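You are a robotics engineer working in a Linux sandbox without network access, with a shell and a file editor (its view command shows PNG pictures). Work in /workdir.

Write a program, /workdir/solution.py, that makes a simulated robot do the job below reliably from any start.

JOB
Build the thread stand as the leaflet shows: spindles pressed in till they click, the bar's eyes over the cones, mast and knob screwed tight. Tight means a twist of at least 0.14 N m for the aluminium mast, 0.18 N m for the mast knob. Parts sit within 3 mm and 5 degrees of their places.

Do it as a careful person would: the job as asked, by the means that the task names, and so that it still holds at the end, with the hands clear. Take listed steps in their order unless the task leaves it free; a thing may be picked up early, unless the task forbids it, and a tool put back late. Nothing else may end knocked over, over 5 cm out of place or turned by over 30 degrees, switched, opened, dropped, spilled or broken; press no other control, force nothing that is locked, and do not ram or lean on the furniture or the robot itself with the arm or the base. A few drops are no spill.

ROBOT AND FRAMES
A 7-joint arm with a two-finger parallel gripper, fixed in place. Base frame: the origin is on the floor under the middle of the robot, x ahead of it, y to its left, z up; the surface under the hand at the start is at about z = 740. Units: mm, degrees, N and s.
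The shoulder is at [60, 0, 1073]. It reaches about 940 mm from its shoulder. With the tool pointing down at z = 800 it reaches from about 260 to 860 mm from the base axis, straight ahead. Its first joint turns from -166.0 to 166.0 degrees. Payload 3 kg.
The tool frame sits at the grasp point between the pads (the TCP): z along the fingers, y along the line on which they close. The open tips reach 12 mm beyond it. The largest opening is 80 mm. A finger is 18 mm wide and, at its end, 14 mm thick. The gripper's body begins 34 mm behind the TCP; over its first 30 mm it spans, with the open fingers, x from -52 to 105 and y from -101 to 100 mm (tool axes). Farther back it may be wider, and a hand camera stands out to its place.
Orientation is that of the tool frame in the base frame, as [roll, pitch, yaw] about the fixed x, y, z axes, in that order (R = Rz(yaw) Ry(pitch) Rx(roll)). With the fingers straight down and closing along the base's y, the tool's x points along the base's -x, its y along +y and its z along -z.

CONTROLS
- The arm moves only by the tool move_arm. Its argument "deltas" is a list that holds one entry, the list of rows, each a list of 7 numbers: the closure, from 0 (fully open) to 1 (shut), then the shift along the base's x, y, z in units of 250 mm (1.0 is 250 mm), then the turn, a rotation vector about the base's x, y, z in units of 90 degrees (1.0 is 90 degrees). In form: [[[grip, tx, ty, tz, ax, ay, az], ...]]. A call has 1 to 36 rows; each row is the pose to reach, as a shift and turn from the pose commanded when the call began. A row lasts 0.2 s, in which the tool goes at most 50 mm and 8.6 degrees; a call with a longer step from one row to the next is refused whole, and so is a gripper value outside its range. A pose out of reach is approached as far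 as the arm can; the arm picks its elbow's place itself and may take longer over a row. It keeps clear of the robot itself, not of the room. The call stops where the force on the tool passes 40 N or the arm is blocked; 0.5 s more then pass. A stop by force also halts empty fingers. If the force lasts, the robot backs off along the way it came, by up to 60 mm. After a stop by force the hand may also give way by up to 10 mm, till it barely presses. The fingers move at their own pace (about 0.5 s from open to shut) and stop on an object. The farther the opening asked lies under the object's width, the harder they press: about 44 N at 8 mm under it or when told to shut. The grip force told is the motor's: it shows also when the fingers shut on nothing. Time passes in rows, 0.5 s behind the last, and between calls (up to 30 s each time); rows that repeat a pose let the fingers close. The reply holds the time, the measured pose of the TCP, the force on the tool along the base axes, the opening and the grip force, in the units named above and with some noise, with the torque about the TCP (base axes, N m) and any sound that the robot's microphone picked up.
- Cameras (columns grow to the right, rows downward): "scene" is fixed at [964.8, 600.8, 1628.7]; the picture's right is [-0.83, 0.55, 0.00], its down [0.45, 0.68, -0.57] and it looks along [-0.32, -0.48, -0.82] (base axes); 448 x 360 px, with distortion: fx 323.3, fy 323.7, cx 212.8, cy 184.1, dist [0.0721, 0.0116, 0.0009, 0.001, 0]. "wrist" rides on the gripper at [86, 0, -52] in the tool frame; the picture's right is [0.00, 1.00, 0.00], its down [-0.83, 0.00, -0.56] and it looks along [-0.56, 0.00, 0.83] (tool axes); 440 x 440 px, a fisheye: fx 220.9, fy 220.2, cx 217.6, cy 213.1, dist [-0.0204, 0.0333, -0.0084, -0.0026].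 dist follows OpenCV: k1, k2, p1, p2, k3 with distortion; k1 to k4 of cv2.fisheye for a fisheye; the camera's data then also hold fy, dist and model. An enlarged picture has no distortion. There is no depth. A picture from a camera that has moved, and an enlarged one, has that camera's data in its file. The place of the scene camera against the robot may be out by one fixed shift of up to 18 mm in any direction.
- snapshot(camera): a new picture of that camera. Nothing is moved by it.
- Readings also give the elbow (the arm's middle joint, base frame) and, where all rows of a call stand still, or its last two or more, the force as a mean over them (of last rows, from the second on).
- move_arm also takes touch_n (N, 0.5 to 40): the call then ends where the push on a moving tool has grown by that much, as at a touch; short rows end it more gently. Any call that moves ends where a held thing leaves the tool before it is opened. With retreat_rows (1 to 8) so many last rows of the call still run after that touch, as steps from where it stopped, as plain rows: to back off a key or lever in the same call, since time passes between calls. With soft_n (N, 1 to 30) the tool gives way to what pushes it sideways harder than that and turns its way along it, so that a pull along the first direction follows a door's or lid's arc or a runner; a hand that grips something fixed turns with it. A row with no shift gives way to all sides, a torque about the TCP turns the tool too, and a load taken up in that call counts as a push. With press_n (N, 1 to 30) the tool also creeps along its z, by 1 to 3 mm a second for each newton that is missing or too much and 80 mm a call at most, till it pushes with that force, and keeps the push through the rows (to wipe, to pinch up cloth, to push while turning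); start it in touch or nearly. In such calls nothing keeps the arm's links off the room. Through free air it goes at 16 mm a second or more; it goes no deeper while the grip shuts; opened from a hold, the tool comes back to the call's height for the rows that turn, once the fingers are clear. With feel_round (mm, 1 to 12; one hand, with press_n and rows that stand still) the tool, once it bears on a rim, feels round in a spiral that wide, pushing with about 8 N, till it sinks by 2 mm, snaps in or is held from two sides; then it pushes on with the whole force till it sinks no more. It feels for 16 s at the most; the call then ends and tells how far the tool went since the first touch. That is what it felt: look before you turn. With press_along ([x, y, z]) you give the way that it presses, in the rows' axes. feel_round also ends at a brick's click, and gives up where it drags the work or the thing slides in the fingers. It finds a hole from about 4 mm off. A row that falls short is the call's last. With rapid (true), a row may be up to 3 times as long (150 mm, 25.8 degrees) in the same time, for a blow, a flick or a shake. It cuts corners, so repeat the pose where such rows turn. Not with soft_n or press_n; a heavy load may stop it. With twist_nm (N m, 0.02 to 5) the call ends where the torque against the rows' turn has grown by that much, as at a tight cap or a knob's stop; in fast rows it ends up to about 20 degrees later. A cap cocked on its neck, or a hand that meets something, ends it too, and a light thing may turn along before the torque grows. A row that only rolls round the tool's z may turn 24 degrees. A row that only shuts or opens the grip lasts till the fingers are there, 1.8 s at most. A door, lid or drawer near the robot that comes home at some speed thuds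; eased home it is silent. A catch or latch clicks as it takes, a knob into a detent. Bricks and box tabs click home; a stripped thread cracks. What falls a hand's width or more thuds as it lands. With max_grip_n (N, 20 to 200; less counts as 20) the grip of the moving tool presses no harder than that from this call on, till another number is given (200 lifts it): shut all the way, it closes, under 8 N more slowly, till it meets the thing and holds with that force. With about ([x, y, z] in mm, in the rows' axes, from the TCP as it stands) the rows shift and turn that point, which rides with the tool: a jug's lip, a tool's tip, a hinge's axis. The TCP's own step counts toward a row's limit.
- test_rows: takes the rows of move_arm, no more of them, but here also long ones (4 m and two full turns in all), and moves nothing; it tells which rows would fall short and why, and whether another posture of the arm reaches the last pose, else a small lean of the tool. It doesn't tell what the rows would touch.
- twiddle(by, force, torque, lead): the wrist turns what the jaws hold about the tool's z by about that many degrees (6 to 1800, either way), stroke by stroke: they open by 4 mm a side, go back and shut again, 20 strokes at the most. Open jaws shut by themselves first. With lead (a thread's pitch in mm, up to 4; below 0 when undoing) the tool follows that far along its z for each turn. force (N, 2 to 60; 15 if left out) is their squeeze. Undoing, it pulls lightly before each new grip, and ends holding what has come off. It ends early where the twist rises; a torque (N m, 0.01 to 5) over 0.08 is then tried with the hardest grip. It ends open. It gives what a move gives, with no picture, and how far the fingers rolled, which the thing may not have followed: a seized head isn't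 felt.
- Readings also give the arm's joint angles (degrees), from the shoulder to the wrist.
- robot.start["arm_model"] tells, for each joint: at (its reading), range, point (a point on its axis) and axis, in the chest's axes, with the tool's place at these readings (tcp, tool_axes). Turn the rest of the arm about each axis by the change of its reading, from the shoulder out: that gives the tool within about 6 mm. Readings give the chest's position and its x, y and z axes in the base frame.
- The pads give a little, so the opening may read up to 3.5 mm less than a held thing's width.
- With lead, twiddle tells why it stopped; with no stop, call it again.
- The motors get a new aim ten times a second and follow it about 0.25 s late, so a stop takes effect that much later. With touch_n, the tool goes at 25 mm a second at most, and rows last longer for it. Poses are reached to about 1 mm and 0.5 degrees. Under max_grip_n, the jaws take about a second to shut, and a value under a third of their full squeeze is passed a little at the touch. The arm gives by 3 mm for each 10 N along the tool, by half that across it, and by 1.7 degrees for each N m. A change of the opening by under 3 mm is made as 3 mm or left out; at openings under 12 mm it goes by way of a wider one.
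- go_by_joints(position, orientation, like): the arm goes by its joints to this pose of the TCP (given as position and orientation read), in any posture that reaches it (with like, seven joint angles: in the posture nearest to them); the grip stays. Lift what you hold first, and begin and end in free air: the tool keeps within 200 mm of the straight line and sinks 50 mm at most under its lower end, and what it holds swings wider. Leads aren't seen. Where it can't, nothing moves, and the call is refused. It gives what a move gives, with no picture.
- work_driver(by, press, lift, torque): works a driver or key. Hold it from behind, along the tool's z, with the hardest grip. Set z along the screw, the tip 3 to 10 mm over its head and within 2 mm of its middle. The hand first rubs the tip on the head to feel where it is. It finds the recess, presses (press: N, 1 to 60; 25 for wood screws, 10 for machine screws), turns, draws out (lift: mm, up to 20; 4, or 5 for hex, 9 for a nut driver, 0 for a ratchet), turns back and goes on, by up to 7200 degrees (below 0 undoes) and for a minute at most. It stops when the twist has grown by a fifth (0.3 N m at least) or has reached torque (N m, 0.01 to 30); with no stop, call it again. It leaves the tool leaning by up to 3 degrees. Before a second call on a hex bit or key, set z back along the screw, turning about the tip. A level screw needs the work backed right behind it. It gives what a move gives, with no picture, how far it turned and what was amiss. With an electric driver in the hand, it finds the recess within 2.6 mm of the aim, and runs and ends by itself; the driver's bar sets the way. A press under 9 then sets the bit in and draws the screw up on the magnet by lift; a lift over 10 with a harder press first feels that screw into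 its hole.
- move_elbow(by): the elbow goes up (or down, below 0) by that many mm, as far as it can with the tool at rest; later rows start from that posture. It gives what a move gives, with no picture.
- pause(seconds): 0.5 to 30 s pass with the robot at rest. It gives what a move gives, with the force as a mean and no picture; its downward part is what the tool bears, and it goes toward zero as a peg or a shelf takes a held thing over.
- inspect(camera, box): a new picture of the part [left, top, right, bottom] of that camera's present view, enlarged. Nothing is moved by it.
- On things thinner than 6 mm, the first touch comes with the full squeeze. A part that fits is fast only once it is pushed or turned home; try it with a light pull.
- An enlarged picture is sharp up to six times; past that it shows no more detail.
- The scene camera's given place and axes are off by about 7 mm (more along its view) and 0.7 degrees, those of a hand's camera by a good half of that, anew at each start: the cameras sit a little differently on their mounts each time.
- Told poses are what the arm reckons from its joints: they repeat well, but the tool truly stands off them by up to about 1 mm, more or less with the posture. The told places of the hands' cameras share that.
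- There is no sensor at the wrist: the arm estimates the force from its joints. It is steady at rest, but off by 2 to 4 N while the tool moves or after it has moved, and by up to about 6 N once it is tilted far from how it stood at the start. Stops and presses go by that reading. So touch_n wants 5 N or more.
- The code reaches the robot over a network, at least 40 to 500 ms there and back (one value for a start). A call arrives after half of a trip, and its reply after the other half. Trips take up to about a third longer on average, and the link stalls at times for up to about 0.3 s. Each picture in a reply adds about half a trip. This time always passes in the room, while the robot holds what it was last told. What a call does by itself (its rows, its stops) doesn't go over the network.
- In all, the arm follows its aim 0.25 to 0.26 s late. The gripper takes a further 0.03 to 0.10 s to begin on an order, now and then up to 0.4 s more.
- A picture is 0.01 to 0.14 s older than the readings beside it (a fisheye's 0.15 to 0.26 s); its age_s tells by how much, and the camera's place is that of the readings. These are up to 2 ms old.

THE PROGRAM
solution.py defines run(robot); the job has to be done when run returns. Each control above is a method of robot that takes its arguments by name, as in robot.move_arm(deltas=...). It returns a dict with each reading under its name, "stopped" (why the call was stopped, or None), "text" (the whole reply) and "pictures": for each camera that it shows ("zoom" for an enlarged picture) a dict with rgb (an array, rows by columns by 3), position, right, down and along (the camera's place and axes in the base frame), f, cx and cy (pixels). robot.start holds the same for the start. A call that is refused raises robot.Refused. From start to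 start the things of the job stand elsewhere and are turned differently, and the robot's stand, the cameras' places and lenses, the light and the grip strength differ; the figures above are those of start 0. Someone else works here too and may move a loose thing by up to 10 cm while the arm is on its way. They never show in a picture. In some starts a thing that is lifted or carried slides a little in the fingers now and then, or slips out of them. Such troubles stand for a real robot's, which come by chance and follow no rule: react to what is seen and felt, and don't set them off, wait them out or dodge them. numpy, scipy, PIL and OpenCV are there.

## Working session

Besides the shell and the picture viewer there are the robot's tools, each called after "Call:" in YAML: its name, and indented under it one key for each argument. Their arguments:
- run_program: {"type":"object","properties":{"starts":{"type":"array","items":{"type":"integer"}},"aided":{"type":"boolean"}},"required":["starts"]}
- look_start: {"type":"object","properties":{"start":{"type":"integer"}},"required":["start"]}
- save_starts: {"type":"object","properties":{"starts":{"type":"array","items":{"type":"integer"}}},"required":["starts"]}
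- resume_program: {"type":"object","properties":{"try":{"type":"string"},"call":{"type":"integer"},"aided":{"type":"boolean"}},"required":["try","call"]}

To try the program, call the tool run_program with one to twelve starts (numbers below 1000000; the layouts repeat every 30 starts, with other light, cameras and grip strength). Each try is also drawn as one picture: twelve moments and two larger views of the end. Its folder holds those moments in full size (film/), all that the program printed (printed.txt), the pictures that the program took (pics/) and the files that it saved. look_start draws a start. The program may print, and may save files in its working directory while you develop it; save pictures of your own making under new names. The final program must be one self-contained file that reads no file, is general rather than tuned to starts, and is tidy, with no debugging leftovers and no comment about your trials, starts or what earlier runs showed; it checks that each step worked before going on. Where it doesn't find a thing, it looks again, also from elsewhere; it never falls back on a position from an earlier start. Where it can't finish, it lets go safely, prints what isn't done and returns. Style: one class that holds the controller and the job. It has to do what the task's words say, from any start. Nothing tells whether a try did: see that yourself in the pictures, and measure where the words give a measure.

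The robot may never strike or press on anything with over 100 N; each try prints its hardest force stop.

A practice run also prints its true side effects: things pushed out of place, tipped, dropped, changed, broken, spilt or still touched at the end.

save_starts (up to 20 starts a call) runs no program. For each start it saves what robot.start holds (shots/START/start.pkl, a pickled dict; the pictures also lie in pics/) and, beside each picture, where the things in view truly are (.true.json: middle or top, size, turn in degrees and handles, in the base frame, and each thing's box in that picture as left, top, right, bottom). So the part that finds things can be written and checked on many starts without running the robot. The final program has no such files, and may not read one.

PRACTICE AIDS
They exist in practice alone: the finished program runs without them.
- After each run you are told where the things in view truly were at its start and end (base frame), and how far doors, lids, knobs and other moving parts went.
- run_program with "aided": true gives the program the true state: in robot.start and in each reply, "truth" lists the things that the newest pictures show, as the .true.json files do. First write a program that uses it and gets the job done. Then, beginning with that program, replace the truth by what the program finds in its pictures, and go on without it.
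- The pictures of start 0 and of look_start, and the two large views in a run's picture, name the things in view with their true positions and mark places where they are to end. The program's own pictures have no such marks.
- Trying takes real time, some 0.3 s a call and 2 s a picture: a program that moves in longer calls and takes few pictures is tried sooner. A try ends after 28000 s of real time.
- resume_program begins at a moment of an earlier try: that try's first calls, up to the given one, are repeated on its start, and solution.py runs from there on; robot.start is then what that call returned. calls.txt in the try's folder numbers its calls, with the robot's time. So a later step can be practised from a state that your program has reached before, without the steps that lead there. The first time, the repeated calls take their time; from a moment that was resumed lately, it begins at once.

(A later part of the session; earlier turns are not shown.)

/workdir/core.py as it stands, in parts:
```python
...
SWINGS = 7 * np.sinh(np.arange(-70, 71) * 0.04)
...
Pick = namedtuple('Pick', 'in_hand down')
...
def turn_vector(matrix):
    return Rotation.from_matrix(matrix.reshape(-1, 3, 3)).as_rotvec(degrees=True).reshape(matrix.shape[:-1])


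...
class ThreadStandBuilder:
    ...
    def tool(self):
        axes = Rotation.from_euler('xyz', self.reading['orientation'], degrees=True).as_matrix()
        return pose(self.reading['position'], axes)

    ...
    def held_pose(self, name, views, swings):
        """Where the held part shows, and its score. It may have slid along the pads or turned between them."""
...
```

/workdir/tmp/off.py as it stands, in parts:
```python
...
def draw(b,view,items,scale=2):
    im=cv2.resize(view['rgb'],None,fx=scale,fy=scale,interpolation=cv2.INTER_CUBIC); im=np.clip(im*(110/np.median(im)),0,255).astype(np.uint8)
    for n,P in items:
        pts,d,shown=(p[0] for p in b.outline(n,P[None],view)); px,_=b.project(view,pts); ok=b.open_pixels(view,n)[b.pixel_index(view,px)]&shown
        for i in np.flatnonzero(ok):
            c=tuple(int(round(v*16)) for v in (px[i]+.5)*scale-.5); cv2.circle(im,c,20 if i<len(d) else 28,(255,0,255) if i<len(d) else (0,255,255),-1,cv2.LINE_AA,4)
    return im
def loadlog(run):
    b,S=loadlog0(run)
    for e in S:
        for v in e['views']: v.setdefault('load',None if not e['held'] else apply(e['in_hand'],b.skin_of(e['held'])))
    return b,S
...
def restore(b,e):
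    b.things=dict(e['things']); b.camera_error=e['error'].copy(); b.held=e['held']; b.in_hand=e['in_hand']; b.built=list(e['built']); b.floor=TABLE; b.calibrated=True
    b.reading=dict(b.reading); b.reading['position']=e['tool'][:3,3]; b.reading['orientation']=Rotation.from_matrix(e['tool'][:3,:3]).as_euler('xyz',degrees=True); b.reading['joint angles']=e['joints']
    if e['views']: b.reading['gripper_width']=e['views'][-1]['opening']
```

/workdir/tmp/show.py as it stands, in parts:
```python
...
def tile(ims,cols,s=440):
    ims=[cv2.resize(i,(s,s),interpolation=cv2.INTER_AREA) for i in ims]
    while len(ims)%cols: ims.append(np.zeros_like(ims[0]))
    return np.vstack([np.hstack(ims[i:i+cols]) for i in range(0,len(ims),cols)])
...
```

```bash
cd /workdir && cat exp/job.py exp/drop.py exp/res.py exp/dev.py; cat tmp/off.py tmp/ed.py tmp/sum.sh tmp/ls.py tmp/v6.py
```

```text
class Job(Dev):
    true = {}
    raw = []
    saved = []
    def call(self, control, **a):
        r = super().call(control, **a)
        if 'truth' in r and r.get('pictures'):
            self.raw = r['truth']
        if 'position' not in r and self.verbose:
            print(f'  #{self.n} {control}')
        return r
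    def err(self, name):
        if name not in self.things: return 'unknown'
        c = self.centre(name); k = kind_of(name)
        cands = [t for t in self.raw if kind_of(NAMES.get(t['name'], '?')) == k and (k != 'cone' or NAMES[t['name']] == name)]
        s = f'at {c} tilt {angle_between(self.things[name][:3, 2], UP):.1f} yaw {bearing_of(self.things[name][:3, 0]):.1f}'
        if not cands: return s
        t = min(cands, key=lambda t: np.linalg.norm(c - t['centre']))
        return s + f" err {c - t['centre']} true yaw {t['yaw']}"
    def say(self, *a):
        print(f"[{self.reading['clock']:.0f}s cpu {time.process_time():.0f}]", *a)
    def refine(self, name, views):
        ok = super().refine(name, views)
        self.say('refine', name, ok, [round(float(self.score(name, self.things[name][None], [v])[0]), 2) for v in views], self.err(name))
        self.keep('refine', name, views)
        return ok
    def keep(self, what, name, views):
        self.saved.append(dict(what=what, name=name, n=self.n, things=dict(self.things), error=self.camera_error.copy(), truth=self.raw, held=self.held, in_hand=self.in_hand, tool=self.tool, joints=self.joints, built=list(self.built), picked=self.picked and tuple(self.picked), misses=self.misses,
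                               views=[{k: (v if k != 'maps' else {}) for k, v in view.items()} for view in views]))
    def close_up(self, *a, **k):
        self.last = super().close_up(*a, **k)
        self.recent.append(self.last)
        return self.last
    recent = []
    def check_hold(self):
        before = self.in_hand.copy(); self.recent = []
        try:
            super().check_hold()
        finally:
            d = self.in_hand @ np.linalg.inv(before)
            self.things[self.held] = self.tool @ self.in_hand
            self.say('check_hold', self.held, 'shift', d[:3, 3], 'turn', turn_vector(d[:3, :3]), 'score', round(float(self.score(self.held, self.things[self.held][None], [self.last], 0.3)[0]), 2), self.err(self.held))
            self.keep('hold', self.held, self.recent); self.saved[-1]['before'] = before; self.recent = []
    def held_pose(self, name, views, swings):
        where, sc = super().held_pose(name, views, swings)
        a = np.linalg.inv(self.tool) @ where @ np.linalg.inv(self.picked.in_hand)
        print('       seen %.2f' % sc, len(swings), a[:3, 3], turn_vector(a[:3, :3]))
        return where, sc
    def search(self, name, views):
        where, sc = super().search(name, views)
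        self.say('search', name, round(float(sc), 2), None if where is None else (apply(where, [self.middle(name)])[0], where[:3, 2]))
        return where, sc
    def survey(self):
        super().survey()
        for n in self.things: self.say('survey', n, self.err(n) if n not in ('leaflet',) else self.things[n][:3, 3])
        self.keep('survey', None, self.overviews)
    def calibrate(self):
        super().calibrate()
        self.say('calibrated', self.camera_error, self.err('foot'))
        self.keep('calibrated', None, [])
    def take(self, name, tool, in_hand, views=()):
        g = np.linalg.inv(in_hand)
        self.say('take', name, 'point', g[:3, 3], 'tilt', round(float(angle_between(g[:3, 2], -UP)), 1), 'tool', tool[:3, 3], 'lean', self.split(tool))
        super().take(name, tool, in_hand, views)
    def mount(self, name):
        self.say('MOUNT', name)
        super().mount(name)
    def make_ready(self, name):
        self.say('make_ready', name)
        super().make_ready(name)
    def lower(self, name, goal):
        self.say('lower', name, goal[:3, 3], self.split(goal), 'foot', self.err('foot'))
        super().lower(name, goal)
    def off_seat(self, name):
        r = super().off_seat(name)
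        self.say('off_seat', name, r)
        return r
    def put_down(self, tool):
        self.say('put_down', self.held, (tool @ self.in_hand)[:3, 3])
        super().put_down(tool)


def logged(job, *a):
    import contextlib
    with open('full.txt', 'w', buffering=1) as f, contextlib.redirect_stdout(f):
        try:
            job.run(*a)
        except Exception:
            import traceback; traceback.print_exc(file=f)
        finally:
            job.say('END')
            pickle.dump(dict(saved=job.saved, start={k: v for k, v in job.robot.start.items()}), open('log.pkl', 'wb'))
    lines = [l.strip()[:70] for l in open('full.txt') if l.startswith(('Setback', 'Not done', 'The thread', 'Traceback', 'RESULT')) or 'Error' in l]
    out = []
    for l in lines:
        if 'left the tool' in l or 'stopped on the way: stopped in row' in l: l = 'stop on way' + l[42:]
        if l not in out[-3:] and 'injected' not in l: out.append(l)
    print(' | '.join(out).replace('Setback: ', '')[-900:])


def run(robot):
    logged(Job(robot))


class Dropper(Job):
    """Lets each part fall once on its way to the seat."""
    due = False
    def __init__(self, robot, parts=SEATS):
        super().__init__(robot)
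        self.to_drop = set(parts); self.rng = np.random.default_rng()
    def bring(self, name):
        self.due = name in self.to_drop; self.to_drop.discard(name)
        return super().bring(name)
    def follow(self, rows):
        if not (self.due and self.held and len(rows) > 3):
            return super().follow(rows)
        self.due = False
        k = int(self.rng.integers(1, len(rows) - 1))
        if k > 12: self.run_rows(rows[:k - 10], max_grip_n=200)
        chunk = rows[k - 10 if k > 12 else 0:k + 2]
        cl = np.full(len(chunk), 1.0); cl[-2:] = max(0, 1 - (self.opening + 30) / 80)
        d = np.c_[cl, (chunk - self.aim)[:, :3, 3] / 250, turn_vector(chunk[:, :3, :3] @ self.aim[:3, :3].T) / 90]
        self.call('move_arm', deltas=[d.tolist()]); self.aim = chunk[-1]
        self.set_opening(0); self.call('pause', seconds=3)
        k = kind_of(self.held)
        self.say('DROPPED', self.held, 'from', rows[len(rows) and min(len(rows) - 1, 0) or 0, :3, 3] * 0 + self.tool[:3, 3], [(t['centre'], t['yaw']) for t in self.truth() if kind_of(NAMES.get(t['name'], '?')) == k])
        raise Setback('injected')
    def run(self):
        needs = {'first holder': 'first spindle', 'second holder': 'second spindle', 'red cone': 'first holder', 'blue cone': 'second holder', 'bar': 'mast', 'knob': 'bar'}
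        if self.attempt(self.prepare):
            for name in SEATS:
                self.attempt(self.make_ready, name, tries=2)
            for name in SEATS:
                if name in needs and needs[name] not in self.built: continue
                if self.attempt(self.mount, name):
                    self.built.append(name); self.move_built()
                else:
                    print('RESULT failed', name)
                    if self.held: self.attempt(self.put_aside, tries=1)
            self.attempt(self.finish, tries=2)
        print('RESULT missing', [name for name in SEATS if name not in self.built])


def run(robot):
    logged(Dropper(robot))


def resumed(robot, run, n, cls=None):
    """A Job restored from a run's log as it was at its last record before call n."""
    import glob
    D = pickle.load(open(glob.glob(f'/workdir/runs/{run}*/log.pkl')[0], 'rb'))
    now = robot.start
    class Proxy:
        start = D['start']
        def __getattr__(self, k): return getattr(robot, k)
    b = (cls or Job)(Proxy())
    e = [e for e in D['saved'] if e['n'] <= n][-1]
    b.things = dict(e['things']); b.camera_error = e['error'].copy(); b.held = e['held']; b.in_hand = e['in_hand']; b.built = list(e['built'])
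    b.picked = e.get('picked') and Pick(*e['picked']); b.misses = e.get('misses', 0)
    b.floor = TABLE; b.calibrated = True; b.n = n
    surveys = [s['views'] for s in D['saved'] if s['what'] == 'survey' and s['n'] <= n]
    b.first_overviews, b.overviews = surveys[0], surveys[-1]
    b.reading = now; b.aim = b.tool
    b.closure = 1.0 if now['finger_force'] > 5 else float(np.clip(1 - now['gripper_width'] / 80, 0, 1))
    return b
def yaws(b):
    return {t['name'].split()[-1]: t['yaw'] for t in b.robot.snapshot(camera='scene')['truth'] if t['name'] in ('aluminium mast', 'mast knob', 'thread guide bar', 'oblong iron foot')}


import pickle, time
from PIL import Image
np.set_printoptions(precision=2, suppress=True, linewidth=170)
class Dev(ThreadStandBuilder):
    verbose = True
    n = 0
    def call(self, control, **a):
        r = super().call(control, **a)
        self.n += 1
        if self.verbose and 'position' in r:
            known = ('clock', 'position', 'orientation', 'force', 'wrist_torque', 'gripper_width', 'finger_force', 'joint angles', 'elbow', 'chest', 'mean force', 'joints allow')
            extra = [l for l in r['text'].splitlines() if not l.startswith(known)]
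            print(f"  #{self.n} {control} { {k: v for k, v in a.items() if k != 'deltas'} or ''} p{r['position']} d{np.round(np.array(r['position']) - self.aim[:3, 3] - (250 * np.array(a['deltas'][0][-1][1:4]) if 'deltas' in a and not r['stopped'] and 'press_n' not in a else 0), 1)} F{r.get('mean force', r['force'])} T{r['wrist_torque']} w{r['gripper_width']} g{r['finger_force']}", *extra)
        return r
    def truth(self):
        return self.call('snapshot', camera='scene')['truth']
    def shot(self, name, P=None, size=100, camera='wrist'):
        if P is None:
            pic = self.call('snapshot', camera=camera)['pictures'][camera]
        else:
            c = self.robot.start['pictures'][camera]
            if camera == 'wrist':
                l = (np.array(P) - self.tool[:3, 3]) @ self.tool[:3, :3] - CAMERA_AT
                v = np.array([l[1], l @ [-0.8265, 0, -0.5629], l @ CAMERA_ALONG]); r = np.hypot(v[0], v[1]) + 1e-9
                uv = v[:2] / r * np.arctan2(r, v[2])
            else:
                l = np.array(P) - c['position']; v = np.array([l @ c['right'], l @ c['down'], l @ c['along']]); uv = v[:2] / v[2]
            u = uv * c['f'] + (c['cx'], c['cy']); h = size / 2 / np.linalg.norm(v) * c['f']
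            H, W = c['rgb'].shape[:2]
            pic = self.call('inspect', camera=camera, box=[int(max(0, u[0] - h)), int(max(0, u[1] - h)), int(min(W, u[0] + h)), int(min(H, u[1] + h))])['pictures']['zoom']
        d = dict(pic); d['tool'] = self.tool; d['w'] = self.opening
        pickle.dump(d, open(name + '.pkl', 'wb')); Image.fromarray(pic['rgb']).save(name + '.png')
NAMES={'oblong iron foot':'foot','red thread cone':'red cone','blue thread cone':'blue cone','thread guide bar':'bar','aluminium mast':'mast','mast knob':'knob','thread stand leaflet':'leaflet','mast board':'rack','cone board':'tray','wooden spindle':'spindle','cone holder':'holder'}
def truth_poses(tr):
    out={}
    for t in tr:
        n=NAMES.get(t['name'])
        if not n: continue
        R=yawed(float(t['yaw'])); c=np.array(t['centre']); h=t['size'][2]
        if n in('spindle','holder'):
            if any(k.endswith(n) and np.linalg.norm(apply(v,[[0,0,h/2]])[0]-c)<8 for k,v in out.items()): continue
            n=('second ' if 'first '+n in out else 'first ')+n
        out[n]=pose(c-R@[0,96.5 if n=='leaflet' else 0,h/2],R)
    return out
import pickle,sys,glob,numpy as np,cv2,time
sys.path.insert(0,'/workdir'); sys.path.insert(0,'/workdir/tmp')
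from core import *
import core
from show import tile
from PIL import Image
np.set_printoptions(precision=2, suppress=True, linewidth=190)
NAMES={'oblong iron foot':'foot','red thread cone':'red cone','blue thread cone':'blue cone','thread guide bar':'bar','aluminium mast':'mast','mast knob':'knob','thread stand leaflet':'leaflet','mast board':'rack','cone board':'tray','wooden spindle':'spindle','cone holder':'holder'}
STARTS=[1,3,4,6,7,8,9,10,12,15,18,19]
def truths(tr):
    out={}
    for t in tr:
        n=NAMES.get(t['name'])
        if not n: continue
        c=np.array(t['centre'])
        if n in('spindle','holder'):
            if any(k.endswith(n) and np.linalg.norm(np.array(v['centre'])-c)<8 for k,v in out.items()): continue
            n=('second ' if 'first '+n in out else 'first ')+n
        out[n]=t
    return out
def tpose(n,t):
    R=yawed(float(t['yaw'])); return pose(np.array(t['centre'])-R@[0,96.5 if n=='leaflet' else 0,t['size'][2]/2],R)
class R:
    pass
def load(s):
    D=pickle.load(open(glob.glob(f'/workdir/runs/01[01]_start{s}/data.pkl')[0],'rb'))
    r=R(); r.start=dict(D['start'],pictures={}); b=ThreadStandBuilder(r); b.lenses=D['lenses']
    D['T']=truths(D['truth'])
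    return b,D
def draw(b,view,items,scale=2):
    im=cv2.resize(view['rgb'],None,fx=scale,fy=scale,interpolation=cv2.INTER_CUBIC); im=np.clip(im*(110/np.median(im)),0,255).astype(np.uint8)
    for n,P in items:
        pts,d,shown=(p[0] for p in b.outline(n,P[None],view)); px,_=b.project(view,pts); ok=b.open_pixels(view,n)[b.pixel_index(view,px)]&shown
        for i in np.flatnonzero(ok):
            c=tuple(int(round(v*16)) for v in (px[i]+.5)*scale-.5); cv2.circle(im,c,20 if i<len(d) else 28,(255,0,255) if i<len(d) else (0,255,255),-1,cv2.LINE_AA,4)
    return im
def loadlog(run):
    b,S=loadlog0(run)
    for e in S:
        for v in e['views']: v.setdefault('load',None if not e['held'] else apply(e['in_hand'],b.skin_of(e['held'])))
    return b,S
def loadlog0(run):
    D=pickle.load(open(glob.glob(f'/workdir/runs/{run}*/log.pkl')[0],'rb'))
    r=R(); r.start=dict(D['start']); b=ThreadStandBuilder(r)
    return b,D['saved']
def restore(b,e):
    b.things=dict(e['things']); b.camera_error=e['error'].copy(); b.held=e['held']; b.in_hand=e['in_hand']; b.built=list(e['built']); b.floor=TABLE; b.calibrated=True
    b.reading=dict(b.reading); b.reading['position']=e['tool'][:3,3]; b.reading['orientation']=Rotation.from_matrix(e['tool'][:3,:3]).as_euler('xyz',degrees=True); b.reading['joint angles']=e['joints']
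    if e['views']: b.reading['gripper_width']=e['views'][-1]['opening']
def sub(f, a, b):
    f='/workdir/'+f
    s=open(f).read(); assert s.count(a)==1,(f,a,s.count(a)); open(f,'w').write(s.replace(a,b))
def method(f, name, text):
    """replace (or with text='' delete) a method"""
    import re
    f='/workdir/'+f
    s=open(f).read()
    m=re.search(r'(    @\w+\n)?    def %s\(.*?(?=\n\n    (?:@|def |# ---)|\n*\Z)'%name, s, re.S)
    assert m,(f,name)
    text=text.strip('\n')
    s=s[:m.start()]+text+s[m.end():] if text else s[:m.start()]+s[m.end()+2:]
    open(f,'w').write(s)
#!/bin/bash
# summary of a run's log
for d in "$@"; do echo "== $d"; grep -E "DROPPED|RESULT|search|Setback|MOUNT|check_hold|take |put_down|off_seat|False|Not done|is built|END|calibrated|Error" $(ls $d/full.txt 2>/dev/null || echo $d/printed.txt) | sed -e 's/np.float64//g; s/array//g; s/  */ /g; s/ cpu / c/' | cut -c1-${W:-170}; done
from off import *
b,S=loadlog(sys.argv[1])
print([(i,e['what'],e['name'],len(e['views'])) for i,e in enumerate(S)][int(sys.argv[2]):int(sys.argv[3])])
from off import *
b,S=loadlog(sys.argv[1]); ims=[]
for i in map(int,sys.argv[2:]):
    e=S[i]; restore(b,e)
    for v in e['views']: ims.append(draw(b,v,[(e['name'],e['things'][e['name']])] if e['name'] else list(e['things'].items()),2))
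Image.fromarray(tile(ims[:12],3,600)).save('/workdir/tmp/a.png')
```

```bash
cd /workdir && W=200 bash tmp/sum.sh runs/021_start10 | head -90; free -m
```

```text
== runs/021_start10
[8s c1] search leaflet 0.33 (([461.85, -48.47, 857.76]), ([0., 0., 1.]))
[8s c2] search foot 0.54 (([711.37, -9.49, 756.44]), ([0., 0., 1.]))
[20s c4] search leaflet 0.43 (([368.67, -89.02, 871.73]), ([0., 0., 1.]))
[20s c4] search tray 0.64 (([675.63, 225.65, 737.75]), ([0., 0., 1.]))
[20s c5] search other tray 0.57 (([ 665.99, -304.26, 736.62]), ([0., 0., 1.]))
[20s c7] search first holder 0.57 (([ 523.76, -309.64, 751.67]), ([-0.01, 0.07, 1. ]))
[20s c8] search second holder 0.51 (([ 737.47, -182.29, 756.78]), ([-0.01, 0.16, 0.99]))
[20s c9] search red cone 0.49 (([ 689.14, -345.93, 798.26]), ([ 0.03, -0.02, 1. ]))
[20s c11] search blue cone 0.53 (([ 522.42, -134.79, 761.5 ]), ([-0.62, 0.77, -0.17]))
[20s c13] search knob 0.66 (([528.22, 224.05, 746.97]), ([ 0.25, -0.08, 0.96]))
[60s c17] search tray 0.77 (([676.02, 218.58, 744. ]), ([0., 0., 1.]))
[60s c17] search other tray 0.76 (([ 665.37, -309.26, 744. ]), ([0., 0., 1.]))
[60s c18] calibrated [ 1.83 4.3 -3.85 -0.1 0.02 -0.26] at [708.3 -13.71 757.5 ] tilt 0.0 yaw 15.1 err [-0.7 0.29 0.5 ] true yaw 15.0
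[73s c30] take blue cone point [-0. -0. 30.] tilt 90.0 tool [ 534.23 -158.47 763.41] lean (([-5.9 , 0.84, 0. ]), (-51.35623641898559))
[96s c31] put_down blue cone [ 362.15 -460.69 767.3 ]
[103s c32] check_hold blue cone shift [ 0.31 0.24 -3.33] turn [-0. 0.88 -0.04] score 0.06 at [ 400.36 -425.27 790.68] tilt 96.1 yaw -15.3 err [-0.64 -0.27 2.68] true yaw 150.0
[120s c36] MOUNT first spindle
[133s c37] take first spindle point [ 0. -0. 85.] tilt 0.0 tool [638.07 145.17 832.82] lean (([ 0., -0., 0.]), (-53.95761124349844))
[152s c38] DROPPED first spindle from [645. 58.2 881.5] [([678.0, 52.0, 757.0], -153.0), ([632.0, 205.0, 800.0], 96.0)]
Setback: injected.
[153s c38] MOUNT first spindle
[165s c40] search leaflet 0.12 (([ 559.65, -174.85, 872.5 ]), ([0., 0., 1.]))
[165s c43] search first spindle 0.64 (([677.71, 52.07, 757.7 ]), ([-0.27, 0.95, -0.17]))
[197s c49] take first spindle point [ 8. -0. 64.] tilt 60.0 tool [675.24 65.25 761.2 ] lean (([-43.28, -2.24, 0. ]), (-73.27051273933712))
[220s c51] check_hold first spindle shift [-0.48 -0.08 0.59] turn [-0.04 9.9 0.06] score 0.44 at [652.54 -30.07 846.66] tilt 10.2 yaw -89.8 err [-0.46 -0.07 -1.34] true yaw 123.0
Setback: there is no place for the first spindle.
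[220s c55] MOUNT first spindle
Setback: there is no place for the first spindle.
[220s c58] MOUNT first spindle
Setback: there is no place for the first spindle.
[220s c62] MOUNT first spindle
Setback: there is no place for the first spindle.
[220s c66] MOUNT first spindle
Setback: there is no place for the first spindle.
RESULT failed first spindle
Setback: there is no place for the first spindle.
[220s c74] MOUNT second spindle
Setback: there is no place for the first spindle.
[220s c77] MOUNT second spindle
Setback: there is no place for the first spindle.
[220s c81] MOUNT second spindle
Setback: there is no place for the first spindle.
[220s c85] MOUNT second spindle
Setback: there is no place for the first spindle.
[220s c89] MOUNT second spindle
Setback: there is no place for the first spindle.
[220s c92] MOUNT second spindle
Setback: there is no place for the first spindle.
RESULT failed second spindle
Setback: there is no place for the first spindle.
[220s c100] MOUNT mast
Setback: there is no place for the first spindle.
[220s c104] MOUNT mast
Setback: there is no place for the first spindle.
[220s c108] MOUNT mast
Setback: there is no place for the first spindle.
[220s c111] MOUNT mast
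Setback: there is no place for the first spindle.
[220s c115] MOUNT mast
Setback: there is no place for the first spindle.
[220s c119] MOUNT mast
Setback: there is no place for the first spindle.
RESULT failed mast
Setback: there is no place for the first spindle.
Setback: there is no place for the first spindle.
Setback: there is no place for the first spindle.
RESULT missing ['first spindle', 'second spindle', 'mast', 'first holder', 'second holder', 'red cone', 'blue cone', 'bar', 'knob']
[220s c134] END
               total        used        free      shared  buff/cache   available
Mem:            3984         257        3814          13          74        3727
Swap:              0           0           0
```

```bash
cd /workdir && W=200 bash tmp/sum.sh runs/021_start9 | head -120
```

```text
== runs/021_start9
[8s c1] search leaflet 0.32 (([404.48, 30.15, 863.68]), ([0., 0., 1.]))
[8s c2] search foot 0.51 (([645.52, 46.73, 756.29]), ([0., 0., 1.]))
[19s c4] search leaflet 0.49 (([406.99, 26.98, 872.08]), ([0., 0., 1.]))
[19s c5] search tray 0.74 (([676.54, 324.18, 738.21]), ([0., 0., 1.]))
[19s c5] search other tray 0.51 (([ 664.52, -216.69, 739.7 ]), ([0., 0., 1.]))
[19s c8] search first holder 0.57 (([ 686.86, -285.02, 759.73]), ([-0.02, 0.02, 1. ]))
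[19s c11] search second holder 0.55 (([ 719.8 , -189.32, 761.27]), ([-0.03, 0.02, 1. ]))
[19s c13] search red cone 0.55 (([ 494.66, -244.22, 760.17]), ([-1. , -0.08, -0.02]))
[19s c14] search blue cone 0.42 (([ 594.27, -129.67, 798.4 ]), ([ 0.01, -0.01, 1. ]))
[19s c16] search knob 0.66 (([541.69, 265.87, 747.68]), ([ 0.11, -0.04, 0.99]))
[56s c21] search tray 0.76 (([675.35, 324.63, 744. ]), ([0., 0., 1.]))
[56s c21] search other tray 0.7 (([ 665.1 , -215.53, 744. ]), ([0., 0., 1.]))
[56s c22] calibrated [-0.53 -0.01 -5.23 0.18 0.41 -0.16] at [644.57 46.74 757.5 ] tilt 0.0 yaw -57.2 err [-0.43 -0.26 0.5 ] true yaw -57.0
[56s c24] MOUNT first spindle
[70s c26] take first spindle point [ 0. -0. 85.] tilt 0.0 tool [630.64 255. 832.72] lean (([-0., -0., 0.]), (-110.13167510341133))
[92s c27] DROPPED first spindle from [615.9 122.4 880.7] [([630.0, 126.0, 762.0], 9.0), ([631.0, 315.0, 800.0], 90.0)]
Setback: injected.
[93s c27] MOUNT first spindle
[106s c31] search first spindle 0.63 (([629.9 , 126.04, 761.62]), ([-0.14, 0.99, -0.04]))
[120s c35] take first spindle point [10.5 -0. 64. ] tilt 48.0 tool [627.97 136.48 772.34] lean (([-41.84, -5.85, 0. ]), (-82.12584814513961))
[142s c37] check_hold first spindle shift [-2.89 0.41 -1.04] turn [-0.1 24.14 0.07] score 0.34 at [612.26 91.77 847.05] tilt 24.4 yaw -97.4 err [-0.74 -4.23 -0.95] true yaw -81.0
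[142s c41] put_down first spindle [459.74 335.63 746. ]
[156s c42] check_hold first spindle shift [ 1.74 -0.21 2.49] turn [ 0.01 -24.14 0.09] score 0.83 at [423.73 377.34 766.74] tilt 65.7 yaw -48.4 err [-0.27 -0.66 -1.26] true yaw -14.0
Setback: the first spindle needs another grip.
[167s c42] MOUNT first spindle
[178s c44] take first spindle point [10.5 -0. 64. ] tilt 48.0 tool [417.3 383.42 756.42] lean (([-31.52, -27.66, 0. ]), (-48.64626244642673))
[205s c47] check_hold first spindle shift [-2.89 0.19 -1.14] turn [ 0. 23.23 -0.02] score 0.21 at [612.15 90.56 847.26] tilt 23.2 yaw -96.8 err [-0.85 -4.44 -0.74] true yaw -82.0
[205s c50] put_down first spindle [459.74 335.63 746. ]
[218s c52] check_hold first spindle shift [ 1.25 -0.21 3.03] turn [ -0.04 -23.14 0.09] score 0.85 at [423.48 376.63 766.04] tilt 66.9 yaw -48.2 err [-0.52 -0.37 -0.96] true yaw -14.0
Setback: the first spindle needs another grip.
[229s c52] MOUNT first spindle
[240s c54] take first spindle point [10.5 -0. 64. ] tilt 48.0 tool [417.13 383.83 756.24] lean (([-31.58, -27.77, 0. ]), (-48.53506353768145))
[269s c56] check_hold first spindle shift [-2.34 0.18 -0.69] turn [ 0.07 22.29 -0.08] score 0.2 at [612.34 90.3 846.81] tilt 22.5 yaw -96.5 err [-0.66 -4.7 -1.19] true yaw -82.0
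[269s c60] put_down first spindle [459.74 335.63 746. ]
[282s c61] check_hold first spindle shift [-2.35 -0.07 13.38] turn [ -0.11 -22.21 0.16] score 0.57 at [422.92 376.95 754.73] tilt 67.8 yaw -48.4 err [ -0.08 -0.05 -12.27] true yaw -13.0
Setback: the first spindle needs another grip.
[293s c61] MOUNT first spindle
[304s c64] take first spindle point [10.5 -0. 64. ] tilt 48.0 tool [414.79 386.69 756.49] lean (([-31.96, -27.57, 0. ]), (-48.70115952024113))
[332s c66] check_hold first spindle shift [-2.99 0.37 -1.35] turn [-0.16 24.15 0.1 ] score 0.29 at [612.16 89.91 846.96] tilt 24.2 yaw -96.9 err [-0.84 -5.09 -0.04] true yaw -82.0
[332s c70] put_down first spindle [459.74 335.63 746. ]
[346s c71] check_hold first spindle shift [ 2.19 -0.37 2.46] turn [ -0.04 -24.19 0.24] score 0.86 at [423.99 376.79 767.74] tilt 65.8 yaw -48.9 err [-0.01 -0.21 -0.26] true yaw -16.0
Setback: the first spindle needs another grip.
[357s c71] MOUNT first spindle
[367s c73] take first spindle point [10.5 -0. 64. ] tilt 48.0 tool [417.44 382.69 756.2 ] lean (([-30.24, -27.21, 0. ]), (-48.03855487785787))
[396s c76] check_hold first spindle shift [-2.26 0.39 -0.6 ] turn [ 0.01 22.3 -0.03] score 0.28 at [612.08 90.74 846.87] tilt 22.3 yaw -96.8 err [-0.92 -4.26 -1.13] true yaw -82.0
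[396s c79] put_down first spindle [459.74 335.63 746. ]
[409s c80] check_hold first spindle shift [ 1.16 -0.26 3.04] turn [ -0.06 -22.14 0.11] score 0.83 at [423.53 377.4 766.19] tilt 67.9 yaw -49.1 err [-0.47 -0.6 -1.81] true yaw -14.0
Setback: the first spindle needs another grip.
RESULT failed first spindle
[420s c80] MOUNT second spindle
[430s c82] take second spindle point [ 0. -0. 85.] tilt 0.0 tool [630.56 314.94 833.15] lean (([ 0., -0., 0.]), (139.88156322813228))
[452s c82] DROPPED second spindle from [647.1 199.1 881.9] [([425.0, 376.0, 746.0], 41.0), ([669.0, 170.0, 746.0], 6.0)]
Setback: injected.
[453s c82] MOUNT second spindle
[470s c87] search second spindle 0.63 (([668.84, 172.18, 748.79]), ([-0.07, 0.99, -0.1 ]))
[484s c90] take second spindle point [10.5 -0. 64. ] tilt 60.0 tool [667.52 181.28 756.48] lean (([-29.93, -2.35, 0. ]), (-84.18035231187322))
[506s c92] check_hold second spindle shift [17.19 0.29 12.48] turn [ 0.05 50.57 -0.04] score 0.21 at [681.03 -11.9 822.44] tilt 50.7 yaw -62.4 err [ 5.03 -9.9 -25.56] true yaw -44.0
[506s c96] put_down second spindle [792.72 94.48 746. ]
[516s c97] check_hold second spindle shift [ -5.61 -0.57 -21.23] turn [ -0.04 -41.05 0.04] score 0.54 at [732.93 139.51 784.63] tilt 49.0 yaw -29.9 err [ 1.93 -1.49 0.63] true yaw -10.0
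Setback: the second spindle needs another grip.
[528s c97] MOUNT second spindle
[536s c99] take second spindle point [-10.5 -0. 64. ] tilt 75.0 tool [739.5 133.01 756.36] lean (([ -8.56, -12.28, 0. ]), (144.2671514135981))
[569s c101] refine foot False [0.01] at [645.25 46.53 757.5 ] tilt 0.0 yaw -57.3 err [ 0.25 -0.47 0.5 ] true yaw -57.0
[584s c103] check_hold second spindle shift [-0.86 0.2 -3.56] turn [ 0.03 -2.38 0.11] score 0.5 at [677.94 1.9 847.43] tilt 2.7 yaw -117.0 err [0.94 2.9 0.43] true yaw 92.0
Setback: the second spindle does not go into its place.
[611s c103] MOUNT second spindle
[613s c104] check_hold second spindle shift [-23.75 -0.1 8.27] turn [-0.07 40.82 -0.1 ] score 0.14 at [672.73 -9.67 830.15] tilt 40.9 yaw -112.4 err [ -2.27 -4.67 -20.85] true yaw 113.0
[618s c105] check_hold second spindle shift [24. -0.05 12.82] turn [ -0.05 -37.88 -0.07] score 0.49 at [673.42 -9.4 862.68] tilt 38.0 yaw -112.1 err [ 0.42 1.6 -3.32] true yaw 120.0
[622s c107] check_hold second spindle shift [ 0.45 -0.09 -3.69] turn [ 0.02 -3.03 0.07] score 0.47 at [678.16 2.06 848.27] tilt 3.1 yaw -117.2 err [ 1.16 3.06 -2.73] true yaw 108.0
Setback: the second spindle does not go into its place.
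[650s c107] MOUNT second spindle
[665s c108] refine foot False [0.0] at [644.53 46.86 757.5 ] tilt 0.0 yaw -57.2 err [-0.47 -0.14 0.5 ] true yaw -57.0
[682s c110] check_hold second spindle shift [-15.31 0.02 5.89] turn [ 0. 44.38 0.04] score 0.27 at [677.17 -10.46 840.12] tilt 44.5 yaw -82.4 err [ 0.17 -5.46 -13.88] true yaw 143.0
[687s c111] check_hold second spindle shift [16.84 0.29 11.08] turn [ 0.02 -40.97 -0.01] score 0.31 at [673.4 -5.23 854.06] tilt 40.9 yaw -122.3 err [ 0.4 1.77 -5.94] true yaw 111.0
[692s c113] check_hold second spindle shift [ 0.19 -0.38 -3.42] turn [ 0. -2.89 0.01] score 0.47 at [677.98 1.75 848.03] tilt 3.2 yaw -112.0 err [-0.02 0.75 -5.97] true yaw 114.0
[710s c113] MOUNT mast
[719s c114] take mast point [ 0. -0. 168.] tilt 0.0 tool [630.37 386.7 916.35] lean (([-0., 0., 0.]), (159.7847981005483))
[739s c115] DROPPED mast from [635. 273.3 966.4] [([664.0, 427.0, 755.0], 174.0)]
Setback: injected.
[740s c115] MOUNT mast
[756s c122] search mast 0.37 (([669.68, 400.92, 760.02]), ([0.1 , 0.98, 0.19]))
[776s c124] refine mast False [0.3, 0.23] at [662.57 409.83 760.52] tilt 88.2 yaw 90.8 err [ -1.43 -17.17 5.52] true yaw 174.0
[779s c124] refine mast False [0.08] at [630.5 386.74 844. ] tilt 0.0 yaw 89.9 err [-33.5 -40.26 89. ] true yaw 174.0
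[783s c125] refine mast False [0.0] at [644.54 46.98 858. ] tilt 0.0 yaw -57.1 err [ -19.46 -380.02 103. ] true yaw 174.0
[797s c132] search mast 0.37 (([412.39, 389.21, 752.61]), ([-0.65, 0.73, 0.22]))
Setback: the mast cannot be gripped.
[826s c141] MOUNT mast
[835s c142] refine mast False [0.35, 0.19] at [405.03 392.61 755.6 ] tilt 73.7 yaw 134.1 err [-258.97 -34.39 0.6 ] true yaw 174.0
[852s c150] search mast 0.35 (([397.09, 405.83, 751.34]), ([-0.66, 0.74, 0.08]))
[871s c151] refine mast False [0.28, 0.07] at [402.37 400.49 745.55] tilt 77.6 yaw 127.9 err [-261.63 -26.51 -9.45] true yaw 174.0
[874s c152] refine mast False [0.06] at [630.5 386.74 844. ] tilt 0.0 yaw 89.9 err [-33.5 -40.26 89. ] true yaw 174.0
[878s c152] refine mast False [0.0] at [644.54 46.98 858. ] tilt 0.0 yaw -57.1 err [ -19.46 -380.02 103. ] true yaw 174.0
[892s c160] search mast 0.37 (([669.44, 400.54, 760.63]), ([0.09, 0.98, 0.19]))
[909s c161] refine mast False [0.35, 0.12] at [670.97 408.81 755.9 ] tilt 75.3 yaw 83.2 err [ 6.97 -18.19 0.9 ] true yaw 174.0
[912s c162] refine mast False [0.08] at [630.5 386.74 844. ] tilt 0.0 yaw 89.9 err [-33.5 -40.26 89. ] true yaw 174.0
[916s c162] refine mast False [0.0] at [644.54 46.98 858. ] tilt 0.0 yaw -57.1 err [ -19.46 -380.02 103. ] true yaw 174.0
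Setback: the mast is not found.
[917s c162] MOUNT mast
[935s c170] search mast 0.38 (([670.29, 403.23, 756.1 ]), ([0.12, 0.98, 0.14]))
[952s c171] refine mast False [0.36, 0.08] at [674.24 404.89 765.01] tilt 69.2 yaw 80.4 err [ 10.24 -22.11 10.01] true yaw 174.0
[960s c172] refine mast False [0.31, 0.01] at [626.55 381.58 832.33] tilt 31.5 yaw 83.8 err [-37.45 -45.42 77.33] true yaw 174.0
[964s c173] refine mast False [0.0] at [644.54 46.98 858. ] tilt 0.0 yaw -57.1 err [ -19.46 -380.02 103. ] true yaw 174.0
[985s c182] search mast 0.38 (([413.11, 388.5 , 750.22]), ([-0.66, 0.75, 0.04]))
[999s c183] refine mast False [0.24] at [413.11 388.5 750.22] tilt 87.5 yaw 129.3 err [-250.89 -38.5 -4.78] true yaw 174.0
[1003s c183] refine mast False [0.08] at [630.5 386.74 844. ] tilt 0.0 yaw 89.9 err [-33.5 -40.26 89. ] true yaw 174.0
[1007s c184] refine mast False [0.02] at [644.54 46.98 858. ] tilt 0.0 yaw -57.1 err [ -19.46 -380.02 103. ] true yaw 174.0
Setback: the mast is not found.
[1008s c184] MOUNT mast
[1018s c191] search mast 0.38 (([416.66, 384.3 , 746.16]), ([-0.65, 0.75, 0.12]))
[1033s c192] refine mast False [0.2] at [416.66 384.3 746.16] tilt 82.9 yaw 133.9 err [-247.34 -42.7 -8.84] true yaw 174.0
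[1037s c193] refine mast False [0.06] at [630.5 386.74 844. ] tilt 0.0 yaw 89.9 err [-33.5 -40.26 89. ] true yaw 174.0
[1041s c194] refine mast False [0.0] at [644.54 46.98 858. ] tilt 0.0 yaw -57.1 err [ -19.46 -380.02 103. ] true yaw 174.0
[1051s c202] search mast 0.35 (([668.96, 398.83, 762.37]), ([0.09, 0.98, 0.16]))
[1064s c203] refine mast False [0.13] at [668.96 398.83 762.37] tilt 80.6 yaw 84.7 err [ 4.96 -28.17 7.37] true yaw 174.0
[1068s c203] refine mast False [0.04] at [630.5 386.74 844. ] tilt 0.0 yaw 89.9 err [-33.5 -40.26 89. ] true yaw 174.0
[1072s c204] refine mast False [0.01] at [644.54 46.98 858. ] tilt 0.0 yaw -57.1 err [ -19.46 -380.02 103. ] true yaw 174.0
Setback: the mast is not found.
[1073s c204] MOUNT mast
[1083s c212] search mast 0.4 (([407.68, 394.77, 751.25]), ([-0.65, 0.74, 0.14]))
```

```bash
cd /workdir/tmp && python3 ls.py 021_start10 0 60; grep -n -B12 -A3 "check_hold first spindle" ../runs/021_start10/full.txt | cut -c1-220 | head -60
```

```text
[(0, 'survey', None, 3), (1, 'calibrated', None, 0), (2, 'refine', 'blue cone', 1), (3, 'refine', 'blue cone', 2), (4, 'refine', 'blue cone', 3), (5, 'hold', 'blue cone', 2), (6, 'refine', 'blue cone', 1), (7, 'refine', 'blue cone', 2), (8, 'refine', 'first spindle', 1), (9, 'refine', 'first spindle', 2), (10, 'refine', 'first spindle', 3), (11, 'survey', None, 8), (12, 'refine', 'first spindle', 1), (13, 'refine', 'first spindle', 2), (14, 'refine', 'first spindle', 3), (15, 'refine', 'foot', 1), (16, 'hold', 'first spindle', 2)]
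161-  #90 move_arm  p[675.6, 65.1, 802.0] d[ 0.1 -0.1  0.4] F[0.6, -1.6, 0.4] T[0.55, -0.02, 0.25] w25.2 g0.0
162-  #91 move_arm {'touch_n': 10} p[675.9, 64.9, 761.2] d[ 0.4 -0.3 -0.4] F[0.8, -2.0, 0.0] T[0.56, 0.13, 0.42] w25.2 g0.1
163-  #92 move_arm  p[675.9, 64.9, 761.2] d[ 0.3 -0.2 -0.3] F[0.76, -1.91, 0.0] T[0.56, 0.13, 0.41] w10.9 g26.5
164-  #93 move_arm {'touch_n': 12} p[675.6, 64.5, 811.3] d[-0.  -0.6 -0.2] F[1.2, -1.0, -0.3] T[0.64, 0.26, 0.18] w10.9 g26.6
165-  #94 move_arm  p[660.9, 2.1, 852.1] d[-0.2  0.5 -0.1] F[0.6, 0.2, -1.3] T[-0.12, -0.12, 0.05] w10.9 g25.8
166-  #95 move_arm  p[652.5, -36.3, 858.9] d[0.2 0.1 0.2] F[0.8, 0.9, -1.5] T[-0.29, -0.01, 0.04] w10.9 g25.9
167-  #96 move_elbow {'by': 150} p[652.5, -36.3, 858.9] d[0.1 0.1 0.2] F[0.8, 0.8, -1.5] T[-0.3, -0.02, 0.05] w10.9 g26.0 out of reach, approached as far as the arm can: row 1
168-  #97 inspect
169-[220s cpu 50] refine foot True [0.46] at [708.2  -14.99 757.5 ] tilt 0.0 yaw 15.0 err [-0.8  -0.99  0.5 ] true yaw 15.0
170-  #98 inspect
171-  #99 inspect
172-       seen 0.41 141 [-0.48 -0.08  0.59] [-0.04  9.9   0.06]
173:[220s cpu 51] check_hold first spindle shift [-0.48 -0.08  0.59] turn [-0.04  9.9   0.06] score 0.44 at [652.54 -30.07 846.66] tilt 10.2 yaw -89.8 err [-0.46 -0.07 -1.34] true yaw 123.0
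174-Setback: there is no place for the first spindle.
175-[220s cpu 55] MOUNT first spindle
176-Setback: there is no place for the first spindle.
```

```bash
cd /workdir/tmp && python3 v6.py 021_start10 13 16; cat show.py; cat ../mont.py
```

```text
import sys,pickle,numpy as np,cv2
from PIL import Image
def tile(ims,cols,s=440):
    ims=[cv2.resize(i,(s,s),interpolation=cv2.INTER_AREA) for i in ims]
    while len(ims)%cols: ims.append(np.zeros_like(ims[0]))
    return np.vstack([np.hstack(ims[i:i+cols]) for i in range(0,len(ims),cols)])
if __name__=='__main__':
    ims=[]
    for r in sys.argv[1:]:
        D=pickle.load(open(f'runs/{r}/data.pkl','rb'))
        ims+=[D['first'][0]['rgb']]+[v['rgb'] for v in D['survey'][1::2]]
    Image.fromarray(tile(ims,4)).save('tmp/a.png')
import sys
from PIL import Image
def mont(files,out,cols=2,scale=1):
    ims=[Image.open(f).convert('RGB') for f in files]
    w=max(i.width for i in ims);h=max(i.height for i in ims)
    w=int(w*scale);h=int(h*scale)
    rows=(len(ims)+cols-1)//cols
    M=Image.new('RGB',(w*cols,h*rows))
    for k,i in enumerate(ims):
        M.paste(i.resize((int(i.width*scale),int(i.height*scale)),Image.LANCZOS),((k%cols)*w,(k//cols)*h))
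    M.save(out)
if __name__=='__main__':
    mont(sys.argv[4:],sys.argv[1],int(sys.argv[2]),float(sys.argv[3]))
```

View /workdir/tmp/a.png

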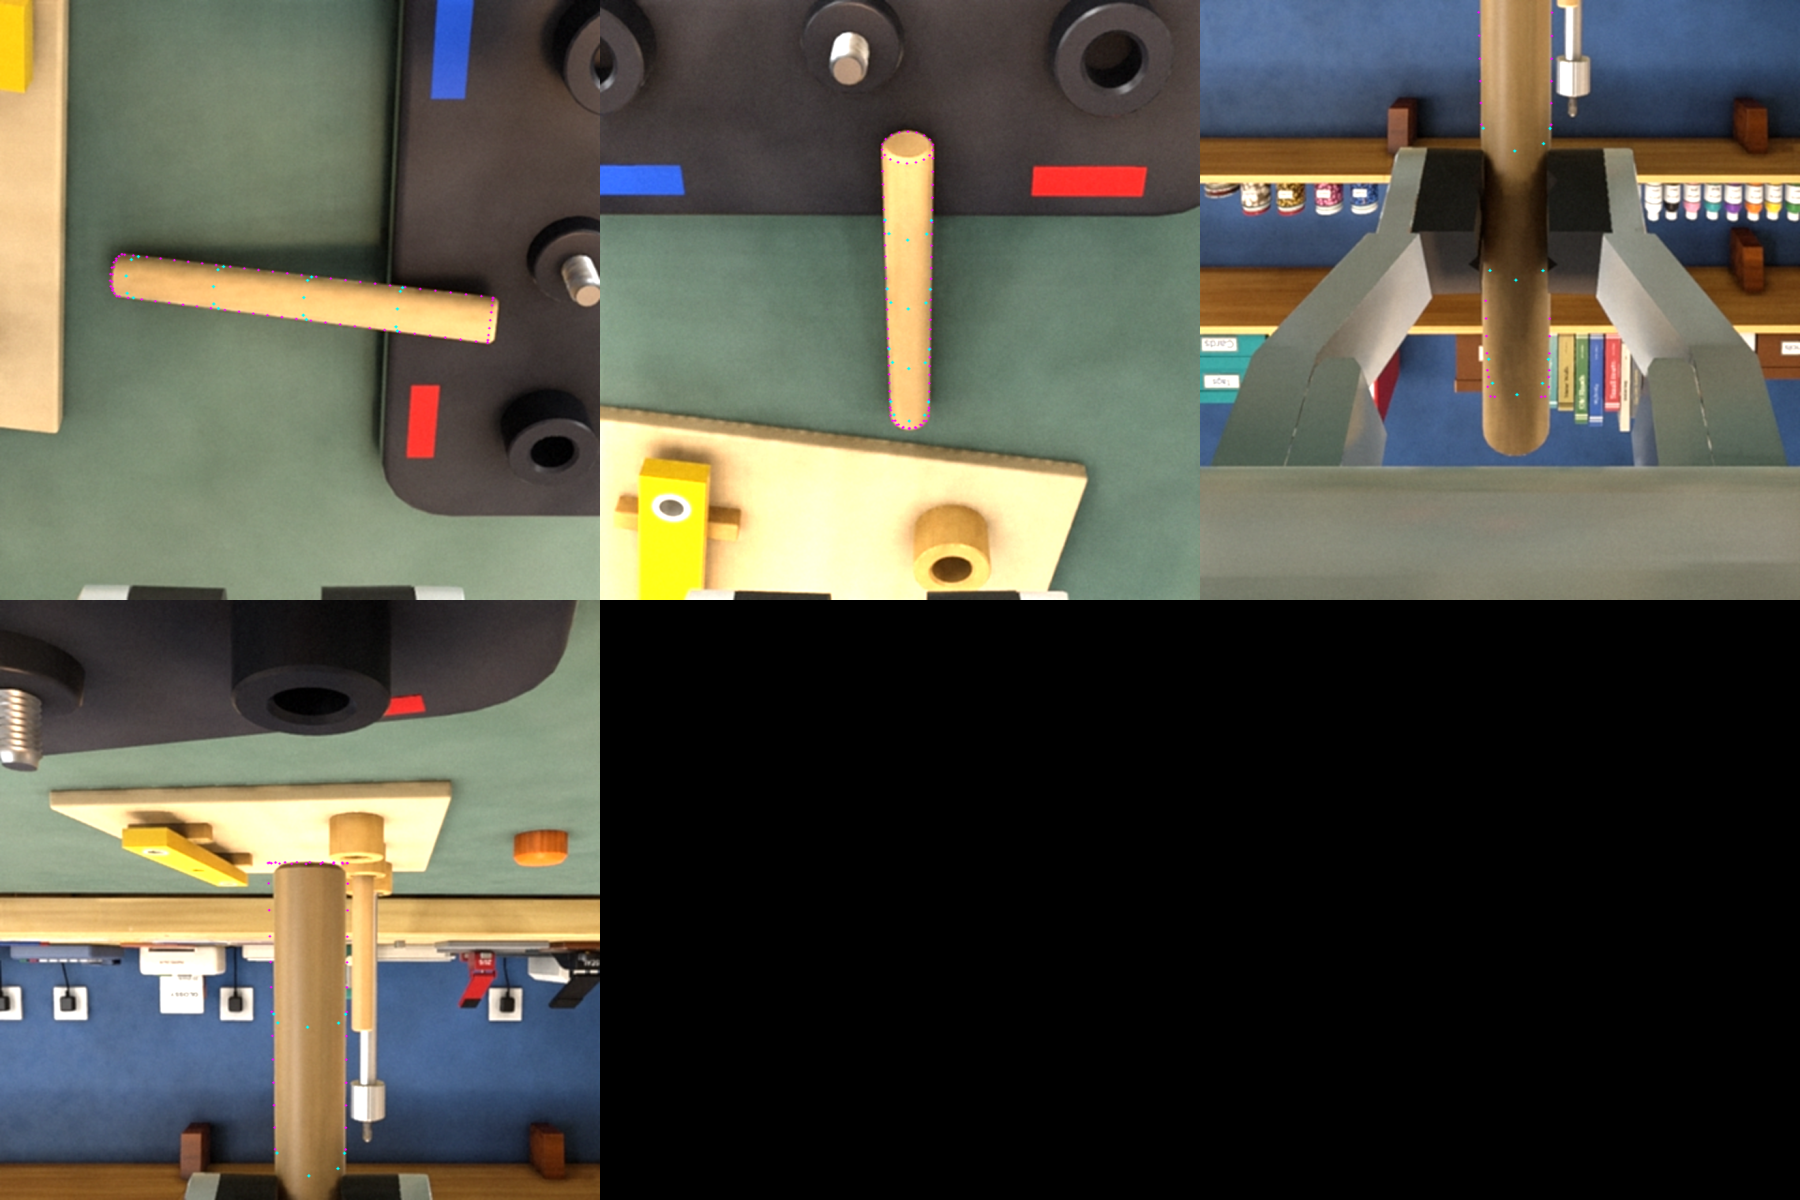

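```bash
cd /workdir/tmp && cat > h5.py <<'E'
from off import *
b,S=loadlog(sys.argv[1]); e=S[int(sys.argv[2])]; restore(b,e); b.picked=Pick(*e['picked']); name=e['name']; views=e['views']
ims=[]
for sw in ([0.0],SWINGS):
    w,s=b.held_pose(name,views,sw); a=np.linalg.inv(b.tool)@w@np.linalg.inv(b.picked.in_hand); print(len(sw),s,a[:3,3],turn_vector(a[:3,:3]))
    ims+=[draw(b,v,[(name,w)],2) for v in views]
ims+=[draw(b,v,[(name,b.tool@b.picked.in_hand)],2) for v in views]
print(views[0]['rgb'].shape)
Image.fromarray(tile(ims,len(views),700)).save('/workdir/tmp/a.png')
E
python3 h5.py 021_start10 16; grep -n -B6 "check_hold first spindle" ../runs/021_start9/full.txt | cut -c1-150 | head -20; ls ../runs/021_start9/pics | head -70 | tr '\n' ' '
```

```text
1 0.23857036643382187 [ 0.79 -0.27  0.37] [-0.04  0.23  0.07]
141 0.4060889273128189 [-0.48 -0.08  0.59] [-0.04  9.9   0.06]
(440, 440, 3)
122-  #61 move_elbow {'by': 150} p[611.9, 86.0, 858.9] d[ 0.   0.5 -0.1] F[1.3, -0.4, 1.1] T[0.01, 0.03, 0.42] w10.8 g29.6 out of reach, approached as
123-  #62 inspect
124-[142s cpu 36] refine foot True [0.61] at [644.65  45.98 757.5 ] tilt 0.0 yaw -57.0 err [-0.35 -1.02  0.5 ] true yaw -57.0
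125-  #63 inspect
126-  #64 inspect
127-       seen 0.45 141 [-2.89  0.41 -1.04] [-0.1  24.14  0.07]
128:[142s cpu 37] check_hold first spindle shift [-2.89  0.41 -1.04] turn [-0.1  24.14  0.07] score 0.34 at [612.26  91.77 847.05] tilt 24.4 yaw -97.4
129-[142s cpu 41] put_down first spindle [459.74 335.63 746.  ]
130-  #65 move_arm  p[541.5, 299.7, 901.6] d[ 0.6 -0.7  0.4] F[-1.2, 1.1, 0.6] T[-0.25, -0.09, 0.13] w10.8 g29.7
131-  #66 move_arm  p[420.0, 381.9, 781.3] d[0.2 0.3 0.1] F[-1.7, 2.0, 1.1] T[-0.14, -0.08, 0.08] w10.8 g30.5
132-  #67 inspect
133-  #68 inspect
134-       seen 0.31 141 [-0.48  0.2   0.35] [-0.12 -0.01  0.14]
135:[156s cpu 42] check_hold first spindle shift [ 1.74 -0.21  2.49] turn [  0.01 -24.14   0.09] score 0.83 at [423.73 377.34 766.74] tilt 65.7 yaw -4
--
162-  #89 move_arm  p[611.6, 84.2, 859.4] d[-0.1  0.3  0.2] F[2.5, 0.7, 1.4] T[-0.25, 0.22, 0.46] w10.8 g30.1
163-  #90 inspect
164-[205s cpu 46] refine foot True [0.57] at [644.64  45.9  757.5 ] tilt 0.0 yaw -56.9 err [-0.36 -1.1   0.5 ] true yaw -57.0
165-  #91 inspect
166-  #92 inspect
000_scene.json 000_scene.png 000_wrist.json 000_wrist.png 004_zoom.json 004_zoom.png 005_wrist.json 005_wrist.png 007_zoom.json 007_zoom.png 010_zoom.json 010_zoom.png 012_zoom.json 012_zoom.png 015_zoom.json 015_zoom.png 019_zoom.json 019_zoom.png 022_zoom.json 022_zoom.png 024_zoom.json 024_zoom.png 027_zoom.json 027_zoom.png 030_zoom.json 030_zoom.png 032_zoom.json 032_zoom.png 039_zoom.json 039_zoom.png 049_scene.json 049_scene.png 054_zoom.json 054_zoom.png 056_zoom.json 056_zoom.png 059_zoom.json 059_zoom.png 062_zoom.json 062_zoom.png 064_zoom.json 064_zoom.png 069_zoom.json 069_zoom.png 079_zoom.json 079_zoom.png 080_zoom.json 080_zoom.png 081_zoom.json 081_zoom.png 085_zoom.json 085_zoom.png 086_zoom.json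 086_zoom.png 095_zoom.json 095_zoom.png 098_zoom.json 098_zoom.png 104_zoom.json 104_zoom.png 113_zoom.json 113_zoom.png 114_zoom.json 114_zoom.png 115_zoom.json 115_zoom.png 119_zoom.json 119_zoom.png 120_zoom.json 120_zoom.png 
```

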